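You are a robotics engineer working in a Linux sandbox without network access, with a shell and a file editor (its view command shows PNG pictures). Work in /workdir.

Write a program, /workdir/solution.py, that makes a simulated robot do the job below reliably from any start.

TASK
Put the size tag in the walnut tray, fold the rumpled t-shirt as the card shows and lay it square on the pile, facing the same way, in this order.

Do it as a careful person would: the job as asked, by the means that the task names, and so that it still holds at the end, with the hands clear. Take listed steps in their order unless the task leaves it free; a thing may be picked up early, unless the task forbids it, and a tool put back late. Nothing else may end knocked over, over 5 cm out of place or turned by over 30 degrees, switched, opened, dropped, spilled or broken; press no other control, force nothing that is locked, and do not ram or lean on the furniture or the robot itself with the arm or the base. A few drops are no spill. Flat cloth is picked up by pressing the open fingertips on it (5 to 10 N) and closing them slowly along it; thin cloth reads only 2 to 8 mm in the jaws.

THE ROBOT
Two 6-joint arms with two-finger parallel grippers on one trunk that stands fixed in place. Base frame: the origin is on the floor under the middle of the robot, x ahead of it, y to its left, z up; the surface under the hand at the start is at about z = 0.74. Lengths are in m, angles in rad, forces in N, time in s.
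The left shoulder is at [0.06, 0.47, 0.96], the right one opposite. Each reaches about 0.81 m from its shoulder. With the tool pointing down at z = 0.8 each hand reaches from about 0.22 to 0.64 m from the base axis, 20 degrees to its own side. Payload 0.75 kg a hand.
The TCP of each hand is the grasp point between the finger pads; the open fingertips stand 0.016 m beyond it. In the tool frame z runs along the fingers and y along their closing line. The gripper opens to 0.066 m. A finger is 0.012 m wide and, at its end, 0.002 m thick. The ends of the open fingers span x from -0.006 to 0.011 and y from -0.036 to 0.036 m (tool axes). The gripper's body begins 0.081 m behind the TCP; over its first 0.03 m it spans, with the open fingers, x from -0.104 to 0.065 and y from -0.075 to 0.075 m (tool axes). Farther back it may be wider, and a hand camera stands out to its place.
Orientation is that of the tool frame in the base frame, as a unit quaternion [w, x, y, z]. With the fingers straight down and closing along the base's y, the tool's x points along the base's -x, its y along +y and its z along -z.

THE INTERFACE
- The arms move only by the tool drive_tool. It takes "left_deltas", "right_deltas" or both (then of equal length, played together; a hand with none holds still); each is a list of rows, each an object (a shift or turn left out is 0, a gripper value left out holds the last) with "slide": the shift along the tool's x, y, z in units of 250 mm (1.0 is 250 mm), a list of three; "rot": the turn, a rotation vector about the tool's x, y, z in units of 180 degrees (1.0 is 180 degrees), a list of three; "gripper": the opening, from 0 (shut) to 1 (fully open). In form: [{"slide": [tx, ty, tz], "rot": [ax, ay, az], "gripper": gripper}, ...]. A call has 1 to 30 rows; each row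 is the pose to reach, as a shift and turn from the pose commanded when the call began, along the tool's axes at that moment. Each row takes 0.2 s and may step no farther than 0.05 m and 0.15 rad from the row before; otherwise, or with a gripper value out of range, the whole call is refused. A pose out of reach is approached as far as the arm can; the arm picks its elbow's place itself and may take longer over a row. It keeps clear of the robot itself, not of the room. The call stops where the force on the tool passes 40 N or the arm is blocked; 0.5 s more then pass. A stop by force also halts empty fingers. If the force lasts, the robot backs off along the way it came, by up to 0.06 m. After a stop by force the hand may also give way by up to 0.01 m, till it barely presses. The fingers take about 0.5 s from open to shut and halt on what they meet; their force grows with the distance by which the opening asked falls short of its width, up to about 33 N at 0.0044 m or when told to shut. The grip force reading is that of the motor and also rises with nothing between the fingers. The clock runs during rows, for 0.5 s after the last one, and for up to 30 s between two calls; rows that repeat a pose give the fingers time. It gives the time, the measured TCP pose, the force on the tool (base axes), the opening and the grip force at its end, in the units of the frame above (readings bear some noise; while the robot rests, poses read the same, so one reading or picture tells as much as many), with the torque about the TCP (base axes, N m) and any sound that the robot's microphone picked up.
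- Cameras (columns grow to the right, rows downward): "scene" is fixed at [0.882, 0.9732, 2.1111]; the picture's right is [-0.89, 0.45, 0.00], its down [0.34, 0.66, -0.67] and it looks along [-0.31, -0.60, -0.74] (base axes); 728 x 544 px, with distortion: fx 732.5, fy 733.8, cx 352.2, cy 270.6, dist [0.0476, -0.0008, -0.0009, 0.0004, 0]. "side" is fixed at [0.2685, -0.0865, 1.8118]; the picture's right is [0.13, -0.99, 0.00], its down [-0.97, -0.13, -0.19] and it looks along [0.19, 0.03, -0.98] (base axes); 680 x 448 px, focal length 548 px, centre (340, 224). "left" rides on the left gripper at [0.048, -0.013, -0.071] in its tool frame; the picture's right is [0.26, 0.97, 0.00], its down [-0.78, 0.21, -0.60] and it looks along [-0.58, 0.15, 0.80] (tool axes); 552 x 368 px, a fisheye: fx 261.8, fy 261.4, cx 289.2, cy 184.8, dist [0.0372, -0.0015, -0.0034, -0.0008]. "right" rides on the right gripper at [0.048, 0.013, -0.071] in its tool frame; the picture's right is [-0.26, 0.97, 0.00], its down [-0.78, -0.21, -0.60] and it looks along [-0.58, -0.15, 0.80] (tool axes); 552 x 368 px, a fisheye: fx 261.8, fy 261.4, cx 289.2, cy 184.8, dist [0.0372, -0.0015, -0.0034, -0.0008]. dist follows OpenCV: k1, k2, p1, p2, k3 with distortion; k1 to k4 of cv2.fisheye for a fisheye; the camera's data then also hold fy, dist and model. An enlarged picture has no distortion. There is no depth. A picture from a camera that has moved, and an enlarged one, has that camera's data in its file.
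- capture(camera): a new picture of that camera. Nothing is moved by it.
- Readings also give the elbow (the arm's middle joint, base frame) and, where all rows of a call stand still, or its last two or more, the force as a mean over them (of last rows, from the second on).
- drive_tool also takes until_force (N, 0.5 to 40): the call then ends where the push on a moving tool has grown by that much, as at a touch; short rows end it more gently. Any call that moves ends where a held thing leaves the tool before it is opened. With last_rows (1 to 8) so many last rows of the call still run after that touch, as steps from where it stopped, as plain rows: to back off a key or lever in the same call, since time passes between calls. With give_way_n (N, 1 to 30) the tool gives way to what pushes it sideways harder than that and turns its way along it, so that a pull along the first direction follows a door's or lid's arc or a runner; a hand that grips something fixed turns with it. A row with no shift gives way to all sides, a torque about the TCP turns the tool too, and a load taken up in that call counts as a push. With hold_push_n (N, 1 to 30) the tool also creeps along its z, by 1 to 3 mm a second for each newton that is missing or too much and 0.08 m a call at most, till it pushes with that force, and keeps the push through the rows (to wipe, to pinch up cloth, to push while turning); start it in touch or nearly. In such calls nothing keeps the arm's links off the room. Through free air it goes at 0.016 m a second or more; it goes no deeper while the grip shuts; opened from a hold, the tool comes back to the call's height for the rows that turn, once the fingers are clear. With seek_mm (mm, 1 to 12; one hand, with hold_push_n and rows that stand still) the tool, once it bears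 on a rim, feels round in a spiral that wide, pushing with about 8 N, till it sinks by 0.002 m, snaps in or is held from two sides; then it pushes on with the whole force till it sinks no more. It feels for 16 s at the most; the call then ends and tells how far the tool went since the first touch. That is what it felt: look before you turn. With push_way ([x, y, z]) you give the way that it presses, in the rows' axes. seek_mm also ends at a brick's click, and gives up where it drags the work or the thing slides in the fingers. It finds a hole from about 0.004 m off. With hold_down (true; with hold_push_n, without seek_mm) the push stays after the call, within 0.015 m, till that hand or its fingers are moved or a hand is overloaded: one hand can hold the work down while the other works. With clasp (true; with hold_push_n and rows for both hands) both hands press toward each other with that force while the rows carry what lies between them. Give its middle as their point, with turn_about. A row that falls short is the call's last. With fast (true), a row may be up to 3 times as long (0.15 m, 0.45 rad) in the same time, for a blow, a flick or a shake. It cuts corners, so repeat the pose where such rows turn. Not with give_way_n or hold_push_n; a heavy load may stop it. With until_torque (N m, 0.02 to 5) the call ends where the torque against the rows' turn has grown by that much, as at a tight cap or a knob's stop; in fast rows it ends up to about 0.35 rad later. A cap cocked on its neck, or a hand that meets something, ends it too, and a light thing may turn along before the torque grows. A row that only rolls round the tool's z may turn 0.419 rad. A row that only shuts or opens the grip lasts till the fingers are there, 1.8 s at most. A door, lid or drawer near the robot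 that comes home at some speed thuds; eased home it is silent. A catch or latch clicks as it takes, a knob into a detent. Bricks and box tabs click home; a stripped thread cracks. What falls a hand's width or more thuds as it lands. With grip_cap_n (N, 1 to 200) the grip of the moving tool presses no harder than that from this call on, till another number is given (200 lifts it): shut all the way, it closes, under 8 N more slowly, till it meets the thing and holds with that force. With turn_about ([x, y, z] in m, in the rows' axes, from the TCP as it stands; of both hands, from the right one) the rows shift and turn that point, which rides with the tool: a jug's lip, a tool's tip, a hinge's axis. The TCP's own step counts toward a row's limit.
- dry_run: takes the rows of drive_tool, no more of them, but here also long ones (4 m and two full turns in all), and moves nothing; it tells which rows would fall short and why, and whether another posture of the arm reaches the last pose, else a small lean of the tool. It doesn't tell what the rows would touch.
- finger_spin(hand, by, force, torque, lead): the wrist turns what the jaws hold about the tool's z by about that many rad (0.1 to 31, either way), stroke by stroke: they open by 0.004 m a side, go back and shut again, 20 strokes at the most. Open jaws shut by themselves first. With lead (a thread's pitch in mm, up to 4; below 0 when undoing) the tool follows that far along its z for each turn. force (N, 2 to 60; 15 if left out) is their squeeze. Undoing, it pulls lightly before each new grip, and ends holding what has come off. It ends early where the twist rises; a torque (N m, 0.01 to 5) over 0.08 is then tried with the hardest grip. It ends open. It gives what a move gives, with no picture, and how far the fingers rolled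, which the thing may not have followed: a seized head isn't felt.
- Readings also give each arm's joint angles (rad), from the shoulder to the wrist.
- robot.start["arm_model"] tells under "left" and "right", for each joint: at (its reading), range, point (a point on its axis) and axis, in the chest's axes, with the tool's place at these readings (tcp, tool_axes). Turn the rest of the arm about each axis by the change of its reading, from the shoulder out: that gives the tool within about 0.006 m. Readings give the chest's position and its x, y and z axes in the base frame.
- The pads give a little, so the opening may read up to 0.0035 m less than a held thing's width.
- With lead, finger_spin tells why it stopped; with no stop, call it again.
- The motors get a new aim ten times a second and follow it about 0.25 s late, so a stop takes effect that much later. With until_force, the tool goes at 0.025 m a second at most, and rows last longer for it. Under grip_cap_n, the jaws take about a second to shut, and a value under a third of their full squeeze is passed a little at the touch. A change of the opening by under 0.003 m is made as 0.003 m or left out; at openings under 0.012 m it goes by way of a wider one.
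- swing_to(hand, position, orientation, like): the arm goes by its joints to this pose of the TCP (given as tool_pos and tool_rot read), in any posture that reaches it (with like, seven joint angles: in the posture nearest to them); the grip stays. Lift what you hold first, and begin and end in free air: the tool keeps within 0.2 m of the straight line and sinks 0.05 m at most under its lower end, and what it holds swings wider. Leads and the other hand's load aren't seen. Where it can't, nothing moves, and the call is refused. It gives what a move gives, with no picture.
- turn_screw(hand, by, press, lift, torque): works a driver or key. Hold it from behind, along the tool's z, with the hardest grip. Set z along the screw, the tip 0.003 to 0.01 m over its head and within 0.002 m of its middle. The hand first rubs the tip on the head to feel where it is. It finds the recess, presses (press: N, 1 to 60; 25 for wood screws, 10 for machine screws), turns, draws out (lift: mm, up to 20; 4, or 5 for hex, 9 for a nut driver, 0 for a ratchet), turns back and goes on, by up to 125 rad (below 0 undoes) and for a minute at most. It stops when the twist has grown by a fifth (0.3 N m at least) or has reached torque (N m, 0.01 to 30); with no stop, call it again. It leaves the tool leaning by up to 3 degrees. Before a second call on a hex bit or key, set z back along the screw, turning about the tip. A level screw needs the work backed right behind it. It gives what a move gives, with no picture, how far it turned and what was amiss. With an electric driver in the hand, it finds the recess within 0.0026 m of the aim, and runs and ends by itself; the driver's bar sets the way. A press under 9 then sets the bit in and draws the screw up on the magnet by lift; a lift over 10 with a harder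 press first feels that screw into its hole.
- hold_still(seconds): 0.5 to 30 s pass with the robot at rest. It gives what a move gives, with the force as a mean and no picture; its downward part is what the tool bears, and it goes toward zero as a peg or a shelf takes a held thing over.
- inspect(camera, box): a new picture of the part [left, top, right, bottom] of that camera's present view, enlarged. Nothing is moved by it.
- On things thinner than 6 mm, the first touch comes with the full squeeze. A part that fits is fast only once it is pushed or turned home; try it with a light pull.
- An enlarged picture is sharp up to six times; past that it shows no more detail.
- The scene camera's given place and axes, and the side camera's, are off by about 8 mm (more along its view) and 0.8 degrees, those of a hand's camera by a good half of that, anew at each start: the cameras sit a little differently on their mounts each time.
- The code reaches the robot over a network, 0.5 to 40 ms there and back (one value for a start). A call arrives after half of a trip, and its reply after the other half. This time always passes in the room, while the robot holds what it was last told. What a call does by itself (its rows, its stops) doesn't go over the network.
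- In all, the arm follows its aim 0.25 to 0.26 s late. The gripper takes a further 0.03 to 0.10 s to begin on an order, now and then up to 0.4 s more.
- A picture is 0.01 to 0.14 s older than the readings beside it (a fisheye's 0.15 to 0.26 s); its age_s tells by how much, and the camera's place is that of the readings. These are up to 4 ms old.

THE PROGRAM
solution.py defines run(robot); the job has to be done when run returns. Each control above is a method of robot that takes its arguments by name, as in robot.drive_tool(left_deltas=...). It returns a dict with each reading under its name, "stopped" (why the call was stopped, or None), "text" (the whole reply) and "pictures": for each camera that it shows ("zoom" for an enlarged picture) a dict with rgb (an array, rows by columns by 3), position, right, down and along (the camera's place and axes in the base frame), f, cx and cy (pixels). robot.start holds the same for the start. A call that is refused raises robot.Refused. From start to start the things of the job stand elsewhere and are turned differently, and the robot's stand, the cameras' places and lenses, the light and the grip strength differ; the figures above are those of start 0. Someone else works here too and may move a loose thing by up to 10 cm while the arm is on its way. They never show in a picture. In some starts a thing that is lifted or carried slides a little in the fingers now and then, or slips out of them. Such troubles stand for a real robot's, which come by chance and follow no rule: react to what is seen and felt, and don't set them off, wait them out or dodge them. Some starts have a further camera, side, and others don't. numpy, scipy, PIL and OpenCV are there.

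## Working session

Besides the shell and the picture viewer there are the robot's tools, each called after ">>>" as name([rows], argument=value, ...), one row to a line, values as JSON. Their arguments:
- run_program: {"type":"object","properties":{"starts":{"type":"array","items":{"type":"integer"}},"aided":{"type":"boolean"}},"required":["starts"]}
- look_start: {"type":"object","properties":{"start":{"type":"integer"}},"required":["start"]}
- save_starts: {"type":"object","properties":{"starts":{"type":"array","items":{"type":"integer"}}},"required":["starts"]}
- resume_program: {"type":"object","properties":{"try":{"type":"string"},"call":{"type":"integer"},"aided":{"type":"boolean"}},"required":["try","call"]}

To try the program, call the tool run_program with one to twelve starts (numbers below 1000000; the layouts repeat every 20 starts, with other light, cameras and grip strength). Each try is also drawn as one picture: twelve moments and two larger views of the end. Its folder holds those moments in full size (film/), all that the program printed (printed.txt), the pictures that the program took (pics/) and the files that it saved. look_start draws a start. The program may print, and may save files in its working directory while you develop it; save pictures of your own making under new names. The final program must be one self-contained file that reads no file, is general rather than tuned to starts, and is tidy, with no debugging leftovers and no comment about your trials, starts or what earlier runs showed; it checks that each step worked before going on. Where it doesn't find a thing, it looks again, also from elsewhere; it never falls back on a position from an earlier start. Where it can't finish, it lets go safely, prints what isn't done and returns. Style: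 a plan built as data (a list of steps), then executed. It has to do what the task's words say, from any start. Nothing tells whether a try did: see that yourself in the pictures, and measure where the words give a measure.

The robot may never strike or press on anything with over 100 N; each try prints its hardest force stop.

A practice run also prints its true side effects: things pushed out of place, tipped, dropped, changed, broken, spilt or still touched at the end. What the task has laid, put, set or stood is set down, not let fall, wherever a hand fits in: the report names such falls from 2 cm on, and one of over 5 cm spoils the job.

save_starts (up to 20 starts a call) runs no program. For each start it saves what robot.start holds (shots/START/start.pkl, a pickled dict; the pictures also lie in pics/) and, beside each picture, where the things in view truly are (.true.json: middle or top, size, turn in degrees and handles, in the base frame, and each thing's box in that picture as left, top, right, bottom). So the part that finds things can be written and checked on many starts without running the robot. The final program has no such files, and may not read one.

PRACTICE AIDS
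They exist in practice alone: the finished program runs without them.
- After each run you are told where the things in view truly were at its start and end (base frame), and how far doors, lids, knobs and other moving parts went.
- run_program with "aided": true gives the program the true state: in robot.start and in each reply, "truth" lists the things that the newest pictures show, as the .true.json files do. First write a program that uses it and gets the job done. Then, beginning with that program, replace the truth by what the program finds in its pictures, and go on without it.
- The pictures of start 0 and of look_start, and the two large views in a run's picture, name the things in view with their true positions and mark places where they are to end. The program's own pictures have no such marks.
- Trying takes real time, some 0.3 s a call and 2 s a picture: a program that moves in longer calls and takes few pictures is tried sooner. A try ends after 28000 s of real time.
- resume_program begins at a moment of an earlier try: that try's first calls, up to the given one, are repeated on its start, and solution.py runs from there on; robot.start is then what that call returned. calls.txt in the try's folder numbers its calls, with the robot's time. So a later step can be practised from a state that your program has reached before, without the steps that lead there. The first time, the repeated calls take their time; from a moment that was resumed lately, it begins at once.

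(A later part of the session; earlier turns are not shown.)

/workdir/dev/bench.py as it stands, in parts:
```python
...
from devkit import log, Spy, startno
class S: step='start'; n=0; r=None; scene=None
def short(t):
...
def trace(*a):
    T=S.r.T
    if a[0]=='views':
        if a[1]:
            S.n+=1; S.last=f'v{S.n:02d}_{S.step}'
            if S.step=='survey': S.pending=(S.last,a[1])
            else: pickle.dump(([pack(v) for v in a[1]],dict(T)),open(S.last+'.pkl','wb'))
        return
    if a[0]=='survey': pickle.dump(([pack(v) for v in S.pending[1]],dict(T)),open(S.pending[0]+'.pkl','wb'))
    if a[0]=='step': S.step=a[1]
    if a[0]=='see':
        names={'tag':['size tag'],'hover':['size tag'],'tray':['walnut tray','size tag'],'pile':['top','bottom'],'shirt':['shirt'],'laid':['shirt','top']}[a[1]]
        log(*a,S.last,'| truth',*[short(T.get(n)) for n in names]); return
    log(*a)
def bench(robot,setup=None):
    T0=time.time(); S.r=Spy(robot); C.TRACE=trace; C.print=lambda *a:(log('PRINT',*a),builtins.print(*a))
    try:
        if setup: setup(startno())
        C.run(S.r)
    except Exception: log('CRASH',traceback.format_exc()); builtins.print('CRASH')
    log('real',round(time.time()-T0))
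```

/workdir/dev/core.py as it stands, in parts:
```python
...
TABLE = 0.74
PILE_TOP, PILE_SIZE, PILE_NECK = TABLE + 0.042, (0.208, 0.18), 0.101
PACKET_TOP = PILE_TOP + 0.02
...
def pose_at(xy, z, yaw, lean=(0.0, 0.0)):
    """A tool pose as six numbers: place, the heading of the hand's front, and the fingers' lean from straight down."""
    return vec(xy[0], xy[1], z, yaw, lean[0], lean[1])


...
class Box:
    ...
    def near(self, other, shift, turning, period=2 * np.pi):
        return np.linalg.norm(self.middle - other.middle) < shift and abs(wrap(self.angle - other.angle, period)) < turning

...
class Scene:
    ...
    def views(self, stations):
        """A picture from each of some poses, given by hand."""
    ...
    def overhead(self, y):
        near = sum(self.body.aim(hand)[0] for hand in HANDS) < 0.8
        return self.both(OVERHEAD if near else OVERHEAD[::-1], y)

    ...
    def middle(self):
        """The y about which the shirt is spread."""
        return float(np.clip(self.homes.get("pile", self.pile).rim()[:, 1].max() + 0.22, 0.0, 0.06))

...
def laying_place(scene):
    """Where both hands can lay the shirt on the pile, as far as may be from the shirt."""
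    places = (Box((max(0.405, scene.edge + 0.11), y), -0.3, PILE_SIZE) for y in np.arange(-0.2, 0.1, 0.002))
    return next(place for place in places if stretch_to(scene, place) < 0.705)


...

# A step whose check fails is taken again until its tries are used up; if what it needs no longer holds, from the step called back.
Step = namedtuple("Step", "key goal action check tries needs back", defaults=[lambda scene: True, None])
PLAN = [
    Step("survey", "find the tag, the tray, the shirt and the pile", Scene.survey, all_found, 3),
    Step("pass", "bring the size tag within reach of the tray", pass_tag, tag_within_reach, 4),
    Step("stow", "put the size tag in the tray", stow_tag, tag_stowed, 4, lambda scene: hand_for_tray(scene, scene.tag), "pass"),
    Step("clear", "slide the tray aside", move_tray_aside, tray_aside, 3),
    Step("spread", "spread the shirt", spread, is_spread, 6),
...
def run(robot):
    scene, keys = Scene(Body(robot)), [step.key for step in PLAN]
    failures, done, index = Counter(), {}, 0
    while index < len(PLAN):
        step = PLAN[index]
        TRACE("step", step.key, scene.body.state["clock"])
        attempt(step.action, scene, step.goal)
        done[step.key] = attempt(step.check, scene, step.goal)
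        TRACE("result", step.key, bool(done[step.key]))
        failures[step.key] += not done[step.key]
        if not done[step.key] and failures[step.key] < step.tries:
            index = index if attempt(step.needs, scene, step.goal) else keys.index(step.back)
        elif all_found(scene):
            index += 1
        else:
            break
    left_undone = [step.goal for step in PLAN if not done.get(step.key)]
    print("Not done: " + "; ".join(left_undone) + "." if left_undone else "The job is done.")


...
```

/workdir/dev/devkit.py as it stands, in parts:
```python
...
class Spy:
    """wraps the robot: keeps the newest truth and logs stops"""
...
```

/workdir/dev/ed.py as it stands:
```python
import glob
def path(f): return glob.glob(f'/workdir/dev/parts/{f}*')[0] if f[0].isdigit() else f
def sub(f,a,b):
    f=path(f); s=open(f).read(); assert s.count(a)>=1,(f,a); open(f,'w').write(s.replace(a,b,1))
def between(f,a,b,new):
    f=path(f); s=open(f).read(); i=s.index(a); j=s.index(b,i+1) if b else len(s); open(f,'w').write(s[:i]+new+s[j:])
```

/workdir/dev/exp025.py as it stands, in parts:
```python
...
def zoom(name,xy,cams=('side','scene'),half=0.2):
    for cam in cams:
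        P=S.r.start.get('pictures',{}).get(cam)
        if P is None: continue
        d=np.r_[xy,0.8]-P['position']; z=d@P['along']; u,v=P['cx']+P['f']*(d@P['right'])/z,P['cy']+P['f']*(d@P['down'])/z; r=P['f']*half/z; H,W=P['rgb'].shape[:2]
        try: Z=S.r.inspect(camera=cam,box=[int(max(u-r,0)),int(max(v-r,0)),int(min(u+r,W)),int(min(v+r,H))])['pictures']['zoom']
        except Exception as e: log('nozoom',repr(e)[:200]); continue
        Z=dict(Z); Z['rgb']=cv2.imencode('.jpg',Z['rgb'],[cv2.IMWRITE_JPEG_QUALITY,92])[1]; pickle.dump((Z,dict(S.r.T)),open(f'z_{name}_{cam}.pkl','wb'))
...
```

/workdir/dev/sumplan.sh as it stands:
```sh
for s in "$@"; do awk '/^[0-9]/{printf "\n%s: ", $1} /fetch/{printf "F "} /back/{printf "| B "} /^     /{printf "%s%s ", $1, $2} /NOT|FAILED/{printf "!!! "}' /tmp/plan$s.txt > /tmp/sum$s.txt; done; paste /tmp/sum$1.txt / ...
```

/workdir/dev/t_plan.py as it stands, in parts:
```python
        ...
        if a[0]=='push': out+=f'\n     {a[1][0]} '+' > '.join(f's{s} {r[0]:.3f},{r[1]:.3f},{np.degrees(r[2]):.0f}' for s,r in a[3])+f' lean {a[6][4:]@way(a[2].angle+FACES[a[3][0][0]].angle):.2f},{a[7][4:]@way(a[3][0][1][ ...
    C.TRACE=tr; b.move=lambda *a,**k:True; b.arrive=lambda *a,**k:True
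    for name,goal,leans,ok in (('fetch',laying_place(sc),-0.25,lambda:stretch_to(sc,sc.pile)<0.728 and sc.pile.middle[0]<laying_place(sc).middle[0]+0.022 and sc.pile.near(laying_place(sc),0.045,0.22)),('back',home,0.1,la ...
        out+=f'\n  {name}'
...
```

```bash
cd /workdir/dev; cat > /tmp/e1.py <<'E'
from ed import *
sub('10','0.18), 0.101','0.18), 0.1')
sub('80','''# A step whose check fails is taken again until its tries are used up; if what it needs no longer holds, from the step called back.
Step = namedtuple("Step", "key goal action check tries needs back"''','''# A step whose check fails is taken again until its tries are used up, or gives way to another if what it needs no longer holds.
Step = namedtuple("Step", "key goal action check tries needs otherwise"''')
sub('80','keys.index(step.back)','keys.index(step.otherwise)')
sub('t_plan.py',"laying_place(sc),-0.25,","laying_place(sc),0.2,")
sub('t_plan.py',"('back',home,0.1,","('back',home,0.42,")
sub('t_plan.py',"+0.022 and sc.pile.near(laying_place(sc),0.045,0.22)","+0.025 and sc.pile.near(laying_place(sc),0.045,0.28)")
sub('t_plan.py',"b.move=lambda *a,**k:True; b.arrive=lambda *a,**k:True","P={}; b.move=lambda w,*a,**k:(P.update({h:v[-1] for h,v in w.items()}),True)[1]; b.arrive=lambda h,p:(P.update({h:p}),True)[1]; b.aim=lambda h:P.get(h,np.zeros(6))")
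sub('bench.py',"    T0=time.time(); S.r=Spy(robot);","    T0=time.time(); S.T0=T0; S.r=Spy(robot);")
sub('bench.py',"    if a[0]=='step': S.step=a[1]\n","    if a[0]=='step':\n        S.step=a[1]\n        if time.time()-S.T0>S.cap: raise TimeoutError('capped')\n")
sub('bench.py',"class S: step='start';","class S: cap=3600; step='start';")
E
PYTHONPATH=.:$PYTHONPATH python3 /tmp/e1.py; python3 build.py; cat > exp027.py <<'E'
import sys; sys.path.insert(0,'/workdir/dev')
import numpy as np, core as C
from core import *
from bench import bench, S, log
from exp025 import zoom
def setup(k):
    oldsq=C.lies_square
    def sq(scene):
        ok=oldsq(scene); scene.overhead(scene.pile.middle[1]); scene.views([{}]); zoom('laid',scene.pile.middle); return ok
    def park(scene): C.park(scene); scene.views([{'right':pose_at((0.33,-0.1),1.05,0.3)}]); zoom('end',scene.pile.middle)
    C.PLAN[:]=[s._replace(check=sq) if s.key=='lay' else s._replace(action=park) if s.key=='park' else s for s in C.PLAN]
def run(robot): bench(robot,setup)
E
(SEED=1 OMP_NUM_THREADS=1 python3 t_plan.py $(seq 0 19) > /tmp/plan1.txt; SEED=2 OMP_NUM_THREADS=1 python3 t_plan.py $(seq 0 19) > /tmp/plan2.txt) & OMP_NUM_THREADS=1 python3 world.py 0 4 8 2>&1 | cut -c1-400; wait; bash sumplan.sh 1 2; sed -n '/^def zoom/,/^def [a-y]/p' exp025.py | head -12
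```

```text
The job is done.
0 t 296 cpu 34 survey pass stow clear spread! spread hem side fetch! fetch lay pile! pile tray park | off [ 7. -1.] [-0.  0.]
The job is done.
4 t 256 cpu 30 survey pass stow clear spread! spread hem side fetch lay pile tray park | off [1. 1.] [-0.  0.]
The job is done.
8 t 283 cpu 33 survey pass stow clear spread! spread hem side fetch! fetch lay pile! pile tray park | off [2. 0.] [-0. -0.]
	
0: F rs5 rs1 | B rs4 rs3 	0: F rs5 rs1 | B rs4 rs3 
1: F rs5 rs1 | B rs3 rs4 	1: F rs5 rs1 | B rs3 rs4 
2: F rs3 rs1 | B rs3 	2: F rs3 rs3 rs1 | B rs3 
3: F rs5 rs1 | B rs3 rs4 	3: F rs5 rs1 | B rs3 rs4 
4: F rs5 | B rs4 	4: F rs5 | B rs4 
5: F rs2 rs1 | B rs3 rs4 	5: F rs2 rs1 | B rs4 rs3 
6: F rs1 | B rs3 	6: F rs1 | B rs3 
7: F rs5 rs1 | B rs4 rs3 	7: F rs5 rs1 | B rs4 rs3 
8: F rs5 rs1 | B ls3 rs0 rs3 	8: F rs5 rs1 | B ls3 rs4 
9: F rs5 | B rs4 	9: F rs5 | B rs4 
10: F rs5 | B rs4 	10: F rs5 | B rs4 
11: F rs5 rs5 rs1 | B rs3 	11: F rs5 rs1 | B rs3 rs4 
12: F rs2 rs1 | B ls3 rs0 rs3 	12: F rs2 rs1 | B ls3 rs3 rs4 
13: F rs1 | B rs3 	13: F rs1 | B ls3 rs3 
14: F rs2 rs1 | B rs3 rs4 	14: F rs2 rs1 | B rs3 rs4 
15: F rs5 rs1 | B rs4 rs3 	15: F rs5 rs1 | B rs3 rs4 
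16: F rs1 | B ls3 rs3 	16: F rs1 | B ls3 rs3 
17: F rs5 rs1 | B rs4 rs3 	17: F rs5 rs1 | B rs4 rs3 
18: F rs2 rs1 | B rs3 rs4 	18: F rs2 rs1 | B rs3 rs4 
19: F rs5 rs1 | B rs3 rs4 	19: F rs5 rs1 | B ls3 rs0 rs3 
def zoom(name,xy,cams=('side','scene'),half=0.2):
    for cam in cams:
        P=S.r.start.get('pictures',{}).get(cam)
        if P is None: continue
        d=np.r_[xy,0.8]-P['position']; z=d@P['along']; u,v=P['cx']+P['f']*(d@P['right'])/z,P['cy']+P['f']*(d@P['down'])/z; r=P['f']*half/z; H,W=P['rgb'].shape[:2]
        try: Z=S.r.inspect(camera=cam,box=[int(max(u-r,0)),int(max(v-r,0)),int(min(u+r,W)),int(min(v+r,H))])['pictures']['zoom']
        except Exception as e: log('nozoom',repr(e)[:200]); continue
        Z=dict(Z); Z['rgb']=cv2.imencode('.jpg',Z['rgb'],[cv2.IMWRITE_JPEG_QUALITY,92])[1]; pickle.dump((Z,dict(S.r.T)),open(f'z_{name}_{cam}.pkl','wb'))
def course(td,ht,wt,slack,skew):
```

```bash
cd /workdir/dev; cp core.py core_027.py; cp exp027.py ../solution.py; EXP=exp027 OMP_NUM_THREADS=1 python3 world.py 16 | cut -c1-300
```

```text
The job is done.
16 t 274 cpu 30 survey pass stow clear spread! spread hem side fetch lay pile tray park | off [ 0. -3.] [0. 0.]
```

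>>> run_program(starts=[160,162,164,165,168,170,171,172,176,177,178,179], aided=true)

```text
start 160: the program ran to its end; ended at 398 s after 233 calls; force stops 0; side effects: none; picture: runs/027_start160/film.png
truly, at the start (base frame, m): size tag middle [0.476, -0.416, 0.791], turned -61.0 degrees; walnut tray top [0.371, 0.249, 0.745], turned -74.0 degrees; rumpled green t-shirt middle [0.363, 0.039, 0.773], its own corners (two of the hem, then the upper outer ends) [[0.317, -0.043, 0.742], [0.282, 0.13, 0.745], [0.353, 0.107, 0.741], [0.368, 0.018, 0.741]], the middle of its top edge [0.375, 0.106, 0.742], 18% lying open; walnut tray middle [0.371, 0.249, 0.751], turned -74.0 degrees; folded green t-shirt middle [0.501, -0.411, 0.771], turned -66.0 degrees; folded green t-shirt middle [0.508, -0.404, 0.75], turned -68.0 degrees
truly, at the end (base frame, m): size tag middle [0.363, 0.255, 0.754], turned 103.0 degrees; walnut tray top [0.364, 0.254, 0.745], turned -75.0 degrees; rumpled green t-shirt middle [0.501, -0.394, 0.795], its own corners (two of the hem, then the upper outer ends) [[0.564, -0.321, 0.783], [0.57, -0.361, 0.785], [0.495, -0.363, 0.782], [0.537, -0.409, 0.792]], the middle of its top edge [0.61, -0.344, 0.799], 29% lying open; walnut tray middle [0.364, 0.254, 0.751], turned -75.0 degrees; folded green t-shirt middle [0.507, -0.394, 0.771], turned -64.0 degrees
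The job is done.

start 162: the program ran to its end; ended at 390 s after 223 calls; force stops 0; side effects: none; picture: runs/027_start162/film.png
truly, at the start (base frame, m): size tag middle [0.398, -0.316, 0.791], turned -54.0 degrees; walnut tray top [0.437, 0.401, 0.745], turned -106.0 degrees; rumpled green t-shirt middle [0.441, 0.088, 0.773], its own corners (two of the hem, then the upper outer ends) [[0.366, 0.03, 0.742], [0.4, 0.203, 0.745], [0.457, 0.155, 0.741], [0.437, 0.067, 0.741]], the middle of its top edge [0.477, 0.145, 0.742], 18% lying open; folded green t-shirt middle [0.422, -0.307, 0.771], turned -59.0 degrees; folded green t-shirt middle [0.427, -0.302, 0.75], turned -61.0 degrees; walnut tray middle [0.437, 0.401, 0.751], turned -106.0 degrees
truly, at the end (base frame, m): size tag middle [0.434, 0.4, 0.754], turned -15.0 degrees; walnut tray top [0.437, 0.401, 0.745], turned -106.0 degrees; rumpled green t-shirt middle [0.421, -0.283, 0.795], its own corners (two of the hem, then the upper outer ends) [[0.464, -0.204, 0.786], [0.502, -0.298, 0.794], [0.464, -0.251, 0.783], [0.433, -0.308, 0.79]], the middle of its top edge [0.535, -0.216, 0.781], 32% lying open; walnut tray middle [0.437, 0.401, 0.751], turned -106.0 degrees; folded green t-shirt middle [0.423, -0.284, 0.771], turned -67.0 degrees; folded green t-shirt middle [0.43, -0.273, 0.75], turned -67.0 degrees
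The job is done.

start 164: the program ran to its end; ended at 494 s after 289 calls; force stops 12, the hardest at 59 N; side effects: shirt pile was pushed out of place; shirt pile was pushed out of place; picture: runs/027_start164/film.png
truly, at the start (base frame, m): size tag middle [0.543, -0.336, 0.791], turned -91.0 degrees; walnut tray top [0.498, 0.335, 0.745], turned -127.0 degrees; rumpled green t-shirt middle [0.562, 0.096, 0.773], its own corners (two of the hem, then the upper outer ends) [[0.5, 0.025, 0.742], [0.501, 0.202, 0.745], [0.566, 0.165, 0.741], [0.562, 0.075, 0.741]], the middle of its top edge [0.587, 0.159, 0.742], 19% lying open; walnut tray middle [0.498, 0.335, 0.751], turned -127.0 degrees; folded green t-shirt middle [0.567, -0.344, 0.771], turned -95.0 degrees; folded green t-shirt middle [0.577, -0.346, 0.75], turned -98.0 degrees
truly, at the end (base frame, m): size tag middle [0.495, 0.34, 0.754], turned 144.0 degrees; walnut tray top [0.498, 0.341, 0.745], turned -127.0 degrees; rumpled green t-shirt middle [0.463, -0.319, 0.795], its own corners (two of the hem, then the upper outer ends) [[0.549, -0.226, 0.789], [0.527, -0.279, 0.783], [0.466, -0.269, 0.782], [0.503, -0.35, 0.792]], the middle of its top edge [0.57, -0.284, 0.786], 27% lying open; walnut tray middle [0.498, 0.341, 0.751], turned -127.0 degrees; folded green t-shirt middle [0.378, -0.289, 0.75], turned -88.0 degrees; folded green t-shirt middle [0.462, -0.304, 0.771], turned -72.0 degrees
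Not done: bring the pile within reach of both hands; put the pile back in its place.

start 165: the program ran to its end; ended at 441 s after 243 calls; force stops 0; side effects: shirt pile was pushed out of place; picture: runs/027_start165/film.png
truly, at the start (base frame, m): size tag middle [0.429, -0.423, 0.791], turned -105.0 degrees; walnut tray top [0.339, 0.183, 0.745], turned -120.0 degrees; rumpled green t-shirt middle [0.489, -0.126, 0.773], its own corners (two of the hem, then the upper outer ends) [[0.433, -0.202, 0.742], [0.42, -0.026, 0.745], [0.488, -0.057, 0.741], [0.491, -0.147, 0.741]], the middle of its top edge [0.509, -0.062, 0.742], 18% lying open; walnut tray middle [0.339, 0.183, 0.751], turned -120.0 degrees; folded green t-shirt middle [0.45, -0.436, 0.771], turned -109.0 degrees; folded green t-shirt middle [0.46, -0.434, 0.75], turned -112.0 degrees
truly, at the end (base frame, m): size tag middle [0.334, 0.184, 0.754], turned -119.0 degrees; walnut tray top [0.332, 0.183, 0.745], turned -119.0 degrees; rumpled green t-shirt middle [0.443, -0.425, 0.794], its own corners (two of the hem, then the upper outer ends) [[0.544, -0.418, 0.783], [0.507, -0.427, 0.784], [0.475, -0.405, 0.782], [0.463, -0.472, 0.791]], the middle of its top edge [0.559, -0.464, 0.783], 30% lying open; walnut tray middle [0.332, 0.183, 0.751], turned -119.0 degrees; folded green t-shirt middle [0.473, -0.358, 0.75], turned -101.0 degrees; folded green t-shirt middle [0.453, -0.421, 0.771], turned -110.0 degrees
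The job is done.

start 168: the program ran to its end; ended at 487 s after 287 calls; force stops 0; side effects: none; picture: runs/027_start168/film.png
truly, at the start (base frame, m): size tag middle [0.501, -0.35, 0.791], turned -86.0 degrees; walnut tray top [0.351, 0.353, 0.745], turned -79.0 degrees; rumpled green t-shirt middle [0.443, 0.085, 0.773], its own corners (two of the hem, then the upper outer ends) [[0.364, 0.033, 0.742], [0.412, 0.203, 0.745], [0.465, 0.15, 0.741], [0.437, 0.064, 0.741]], the middle of its top edge [0.484, 0.139, 0.742], 18% lying open; walnut tray middle [0.351, 0.353, 0.751], turned -79.0 degrees; folded green t-shirt middle [0.525, -0.356, 0.771], turned -91.0 degrees; folded green t-shirt middle [0.536, -0.354, 0.75], turned -94.0 degrees
truly, at the end (base frame, m): size tag middle [0.376, 0.382, 0.754], turned -170.0 degrees; walnut tray top [0.375, 0.383, 0.745], turned -80.0 degrees; rumpled green t-shirt middle [0.447, -0.025, 0.75], its own corners (two of the hem, then the upper outer ends) [[0.594, -0.151, 0.75], [0.602, 0.141, 0.745], [0.29, 0.109, 0.754], [0.383, -0.135, 0.744]], the middle of its top edge [0.293, -0.054, 0.742], 67% lying open; walnut tray middle [0.375, 0.383, 0.751], turned -80.0 degrees; folded green t-shirt middle [0.526, -0.356, 0.771], turned -91.0 degrees; folded green t-shirt middle [0.536, -0.354, 0.75], turned -94.0 degrees
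Trying to put the size tag in the tray: the size tag was missed.
CRASH

start 170: the program ran to its end; ended at 505 s after 293 calls; force stops 2, the hardest at 40 N; side effects: none; picture: runs/027_start170/film.png
truly, at the start (base frame, m): size tag middle [0.53, -0.365, 0.791], turned -96.0 degrees; walnut tray top [0.402, 0.24, 0.745], turned -79.0 degrees; rumpled green t-shirt middle [0.545, -0.029, 0.773], its own corners (two of the hem, then the upper outer ends) [[0.492, -0.108, 0.742], [0.47, 0.067, 0.745], [0.54, 0.039, 0.741], [0.548, -0.051, 0.741]], the middle of its top edge [0.562, 0.036, 0.742], 18% lying open; walnut tray middle [0.402, 0.24, 0.751], turned -79.0 degrees; folded green t-shirt middle [0.553, -0.374, 0.771], turned -101.0 degrees
truly, at the end (base frame, m): size tag middle [0.395, 0.25, 0.754], turned -78.0 degrees; walnut tray top [0.397, 0.248, 0.745], turned -79.0 degrees; rumpled green t-shirt middle [0.561, -0.352, 0.793], its own corners (two of the hem, then the upper outer ends) [[0.666, -0.337, 0.79], [0.664, -0.362, 0.783], [0.575, -0.307, 0.783], [0.585, -0.396, 0.792]], the middle of its top edge [0.665, -0.349, 0.8], 27% lying open; walnut tray middle [0.397, 0.248, 0.751], turned -79.0 degrees; folded green t-shirt middle [0.571, -0.355, 0.771], turned -92.0 degrees
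Trying to spread the shirt: the cloth lies out of reach.
The job is done.

start 171: the program ran to its end; ended at 321 s after 191 calls; force stops 0; side effects: none; picture: runs/027_start171/film.png
truly, at the start (base frame, m): size tag middle [0.372, -0.328, 0.791], turned -113.0 degrees; walnut tray top [0.424, 0.411, 0.745], turned -88.0 degrees; rumpled green t-shirt middle [0.397, 0.12, 0.773], its own corners (two of the hem, then the upper outer ends) [[0.319, 0.065, 0.742], [0.363, 0.236, 0.745], [0.417, 0.185, 0.741], [0.392, 0.099, 0.741]], the middle of its top edge [0.436, 0.174, 0.742], 18% lying open; folded green t-shirt middle [0.391, -0.344, 0.771], turned -117.0 degrees; folded green t-shirt middle [0.4, -0.34, 0.75], turned -120.0 degrees; walnut tray middle [0.424, 0.411, 0.751], turned -88.0 degrees
truly, at the end (base frame, m): size tag middle [0.416, 0.406, 0.754], turned -178.0 degrees; walnut tray top [0.424, 0.411, 0.745], turned -88.0 degrees; rumpled green t-shirt middle [0.368, -0.348, 0.795], its own corners (two of the hem, then the upper outer ends) [[0.478, -0.334, 0.785], [0.442, -0.381, 0.783], [0.413, -0.337, 0.783], [0.378, -0.395, 0.796]], the middle of its top edge [0.476, -0.373, 0.787], 29% lying open; walnut tray middle [0.424, 0.411, 0.751], turned -88.0 degrees; folded green t-shirt middle [0.38, -0.348, 0.771], turned -111.0 degrees; folded green t-shirt middle [0.391, -0.348, 0.75], turned -110.0 degrees
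The job is done.

start 172: the program ran to its end; ended at 385 s after 226 calls; force stops 0; side effects: none; picture: runs/027_start172/film.png
truly, at the start (base frame, m): size tag middle [0.434, -0.321, 0.791], turned -75.0 degrees; walnut tray top [0.531, 0.261, 0.745], turned -69.0 degrees; rumpled green t-shirt middle [0.53, -0.016, 0.773], its own corners (two of the hem, then the upper outer ends) [[0.508, -0.108, 0.742], [0.428, 0.05, 0.745], [0.503, 0.047, 0.741], [0.54, -0.035, 0.741]], the middle of its top edge [0.524, 0.052, 0.742], 19% lying open; folded green t-shirt middle [0.459, -0.321, 0.771], turned -80.0 degrees; folded green t-shirt middle [0.47, -0.309, 0.75], turned -82.0 degrees; walnut tray middle [0.531, 0.261, 0.751], turned -69.0 degrees
truly, at the end (base frame, m): size tag middle [0.526, 0.27, 0.754], turned -162.0 degrees; walnut tray top [0.533, 0.27, 0.745], turned -72.0 degrees; rumpled green t-shirt middle [0.447, -0.303, 0.794], its own corners (two of the hem, then the upper outer ends) [[0.55, -0.244, 0.783], [0.538, -0.273, 0.783], [0.456, -0.254, 0.783], [0.477, -0.341, 0.791]], the middle of its top edge [0.549, -0.281, 0.796], 28% lying open; walnut tray middle [0.533, 0.27, 0.751], turned -72.0 degrees; folded green t-shirt middle [0.456, -0.303, 0.771], turned -80.0 degrees; folded green t-shirt middle [0.465, -0.294, 0.75], turned -80.0 degrees
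The job is done.

start 176: the program ran to its end; ended at 380 s after 218 calls; force stops 0; side effects: none; picture: runs/027_start176/film.png
truly, at the start (base frame, m): size tag middle [0.379, -0.529, 0.791], turned -82.0 degrees; walnut tray top [0.451, 0.214, 0.745], turned -74.0 degrees; rumpled green t-shirt middle [0.516, -0.103, 0.773], its own corners (two of the hem, then the upper outer ends) [[0.48, -0.19, 0.742], [0.425, -0.022, 0.745], [0.498, -0.036, 0.741], [0.523, -0.123, 0.741]], the middle of its top edge [0.52, -0.035, 0.742], 18% lying open; walnut tray middle [0.451, 0.214, 0.751], turned -74.0 degrees; folded green t-shirt middle [0.404, -0.533, 0.771], turned -87.0 degrees; folded green t-shirt middle [0.415, -0.527, 0.75], turned -89.0 degrees
truly, at the end (base frame, m): size tag middle [0.439, 0.219, 0.754], turned -75.0 degrees; walnut tray top [0.441, 0.217, 0.745], turned -75.0 degrees; rumpled green t-shirt middle [0.394, -0.526, 0.794], its own corners (two of the hem, then the upper outer ends) [[0.481, -0.476, 0.791], [0.488, -0.527, 0.787], [0.404, -0.498, 0.782], [0.415, -0.551, 0.798]], the middle of its top edge [0.511, -0.531, 0.786], 28% lying open; walnut tray middle [0.441, 0.217, 0.751], turned -75.0 degrees
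The job is done.

start 177: the program ran to its end; ended at 458 s after 240 calls; force stops 0; side effects: none; picture: runs/027_start177/film.png
truly, at the start (base frame, m): size tag middle [0.47, -0.451, 0.791], turned -99.0 degrees; walnut tray top [0.367, 0.094, 0.745], turned -105.0 degrees; rumpled green t-shirt middle [0.552, -0.068, 0.773], its own corners (two of the hem, then the upper outer ends) [[0.522, -0.158, 0.742], [0.456, 0.006, 0.745], [0.53, -0.003, 0.741], [0.561, -0.088, 0.741]], the middle of its top edge [0.552, -0.001, 0.742], 19% lying open; walnut tray middle [0.367, 0.094, 0.751], turned -105.0 degrees; folded green t-shirt middle [0.493, -0.462, 0.771], turned -103.0 degrees; folded green t-shirt middle [0.502, -0.463, 0.75], turned -106.0 degrees
truly, at the end (base frame, m): size tag middle [0.386, 0.385, 0.754], turned -104.0 degrees; walnut tray top [0.384, 0.383, 0.745], turned -104.0 degrees; rumpled green t-shirt middle [0.381, 0.146, 0.751], its own corners (two of the hem, then the upper outer ends) [[0.434, 0.095, 0.742], [0.316, 0.081, 0.748], [0.36, 0.113, 0.743], [0.591, 0.135, 0.745]], the middle of its top edge [0.367, 0.01, 0.742], 45% lying open; walnut tray middle [0.384, 0.383, 0.751], turned -104.0 degrees
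CRASH

start 178: the program ran to its end; ended at 484 s after 268 calls; force stops 1, the hardest at 40 N; side effects: none; picture: runs/027_start178/film.png
truly, at the start (base frame, m): size tag middle [0.459, -0.404, 0.791], turned -115.0 degrees; walnut tray top [0.346, 0.251, 0.745], turned -102.0 degrees; rumpled green t-shirt middle [0.386, -0.077, 0.773], its own corners (two of the hem, then the upper outer ends) [[0.356, -0.167, 0.742], [0.29, -0.003, 0.745], [0.364, -0.012, 0.741], [0.395, -0.097, 0.741]], the middle of its top edge [0.386, -0.01, 0.742], 18% lying open; folded green t-shirt middle [0.477, -0.421, 0.771], turned -120.0 degrees; walnut tray middle [0.346, 0.251, 0.751], turned -102.0 degrees; folded green t-shirt middle [0.486, -0.418, 0.75], turned -123.0 degrees
truly, at the end (base frame, m): size tag middle [0.343, 0.256, 0.754], turned 170.0 degrees; walnut tray top [0.344, 0.256, 0.745], turned -101.0 degrees; rumpled green t-shirt middle [0.454, -0.421, 0.793], its own corners (two of the hem, then the upper outer ends) [[0.574, -0.459, 0.791], [0.523, -0.446, 0.783], [0.477, -0.402, 0.783], [0.447, -0.477, 0.791]], the middle of its top edge [0.547, -0.455, 0.797], 29% lying open; walnut tray middle [0.344, 0.256, 0.751], turned -101.0 degrees; folded green t-shirt middle [0.472, -0.424, 0.771], turned -118.0 degrees
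The job is done.

start 179: the program ran to its end; ended at 427 s after 248 calls; force stops 0; side effects: none; picture: runs/027_start179/film.png
truly, at the start (base frame, m): size tag middle [0.489, -0.399, 0.791], turned -88.0 degrees; walnut tray top [0.429, 0.316, 0.745], turned -91.0 degrees; rumpled green t-shirt middle [0.527, -0.002, 0.773], its own corners (two of the hem, then the upper outer ends) [[0.48, -0.084, 0.742], [0.447, 0.09, 0.745], [0.518, 0.066, 0.741], [0.531, -0.023, 0.741]], the middle of its top edge [0.54, 0.064, 0.742], 18% lying open; folded green t-shirt middle [0.514, -0.405, 0.771], turned -92.0 degrees; walnut tray middle [0.429, 0.316, 0.751], turned -91.0 degrees; folded green t-shirt middle [0.524, -0.404, 0.75], turned -95.0 degrees
truly, at the end (base frame, m): size tag middle [0.426, 0.323, 0.754], turned -1.0 degrees; walnut tray top [0.427, 0.322, 0.745], turned -91.0 degrees; rumpled green t-shirt middle [0.473, -0.413, 0.794], its own corners (two of the hem, then the upper outer ends) [[0.412, -0.433, 0.791], [0.449, -0.369, 0.787], [0.527, -0.366, 0.783], [0.54, -0.443, 0.791]], the middle of its top edge [0.62, -0.408, 0.783], 31% lying open; walnut tray middle [0.427, 0.322, 0.751], turned -91.0 degrees
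Not done: fold the other side in and lay the shirt square on the pile.
```

```bash
cd /workdir/dev; for k in 160 162 164 165 168 170 171 172 176 177 178 179; do echo $k $(grep '^result' ../runs/027_start$k/log.txt | awk '{printf "%s%s ", $2, ($3=="True"?"":"!")}') $(tail -1 ../runs/027_start$k/log.txt); done; python3 pk.py 027 'lay' 160 162 164 165 170 171 172 176 178 179
```

```text
160 survey pass stow clear spread! spread hem side fetch! fetch lay pile! pile tray park real 3014
162 survey pass stow clear spread! spread! spread hem side fetch! fetch lay pile tray park real 3203
164 survey pass stow clear spread! spread hem side fetch! fetch! fetch! fetch! fetch! lay pile! pile! pile! pile! pile! tray park real 3153
165 survey pass stow clear spread! spread! spread hem side fetch! fetch lay pile! pile! pile tray park real 3128
168 survey pass stow! pass stow clear spread! spread hem side! spread hem! spread! spread! spread! spread! real 3708
170 survey pass stow clear spread! spread! spread! spread! spread! spread hem side fetch! fetch! fetch lay pile! pile tray park real 3549
171 survey pass stow clear spread! spread hem side fetch! fetch lay pile tray park real 2557
172 survey pass stow clear spread! spread hem side fetch! fetch lay pile! pile tray park real 2842
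176 survey pass stow clear spread! spread hem side fetch lay pile! pile tray park real 2849
177 survey pass stow clear spread! spread! spread! spread hem side! spread! spread! spread hem side! real 3785
178 survey pass stow clear spread! spread! spread! spread! spread hem side fetch! fetch lay pile! pile tray park real 3283
179 survey pass stow clear spread! spread hem side fetch! fetch! fetch lay! pile! pile tray park real 2821
```

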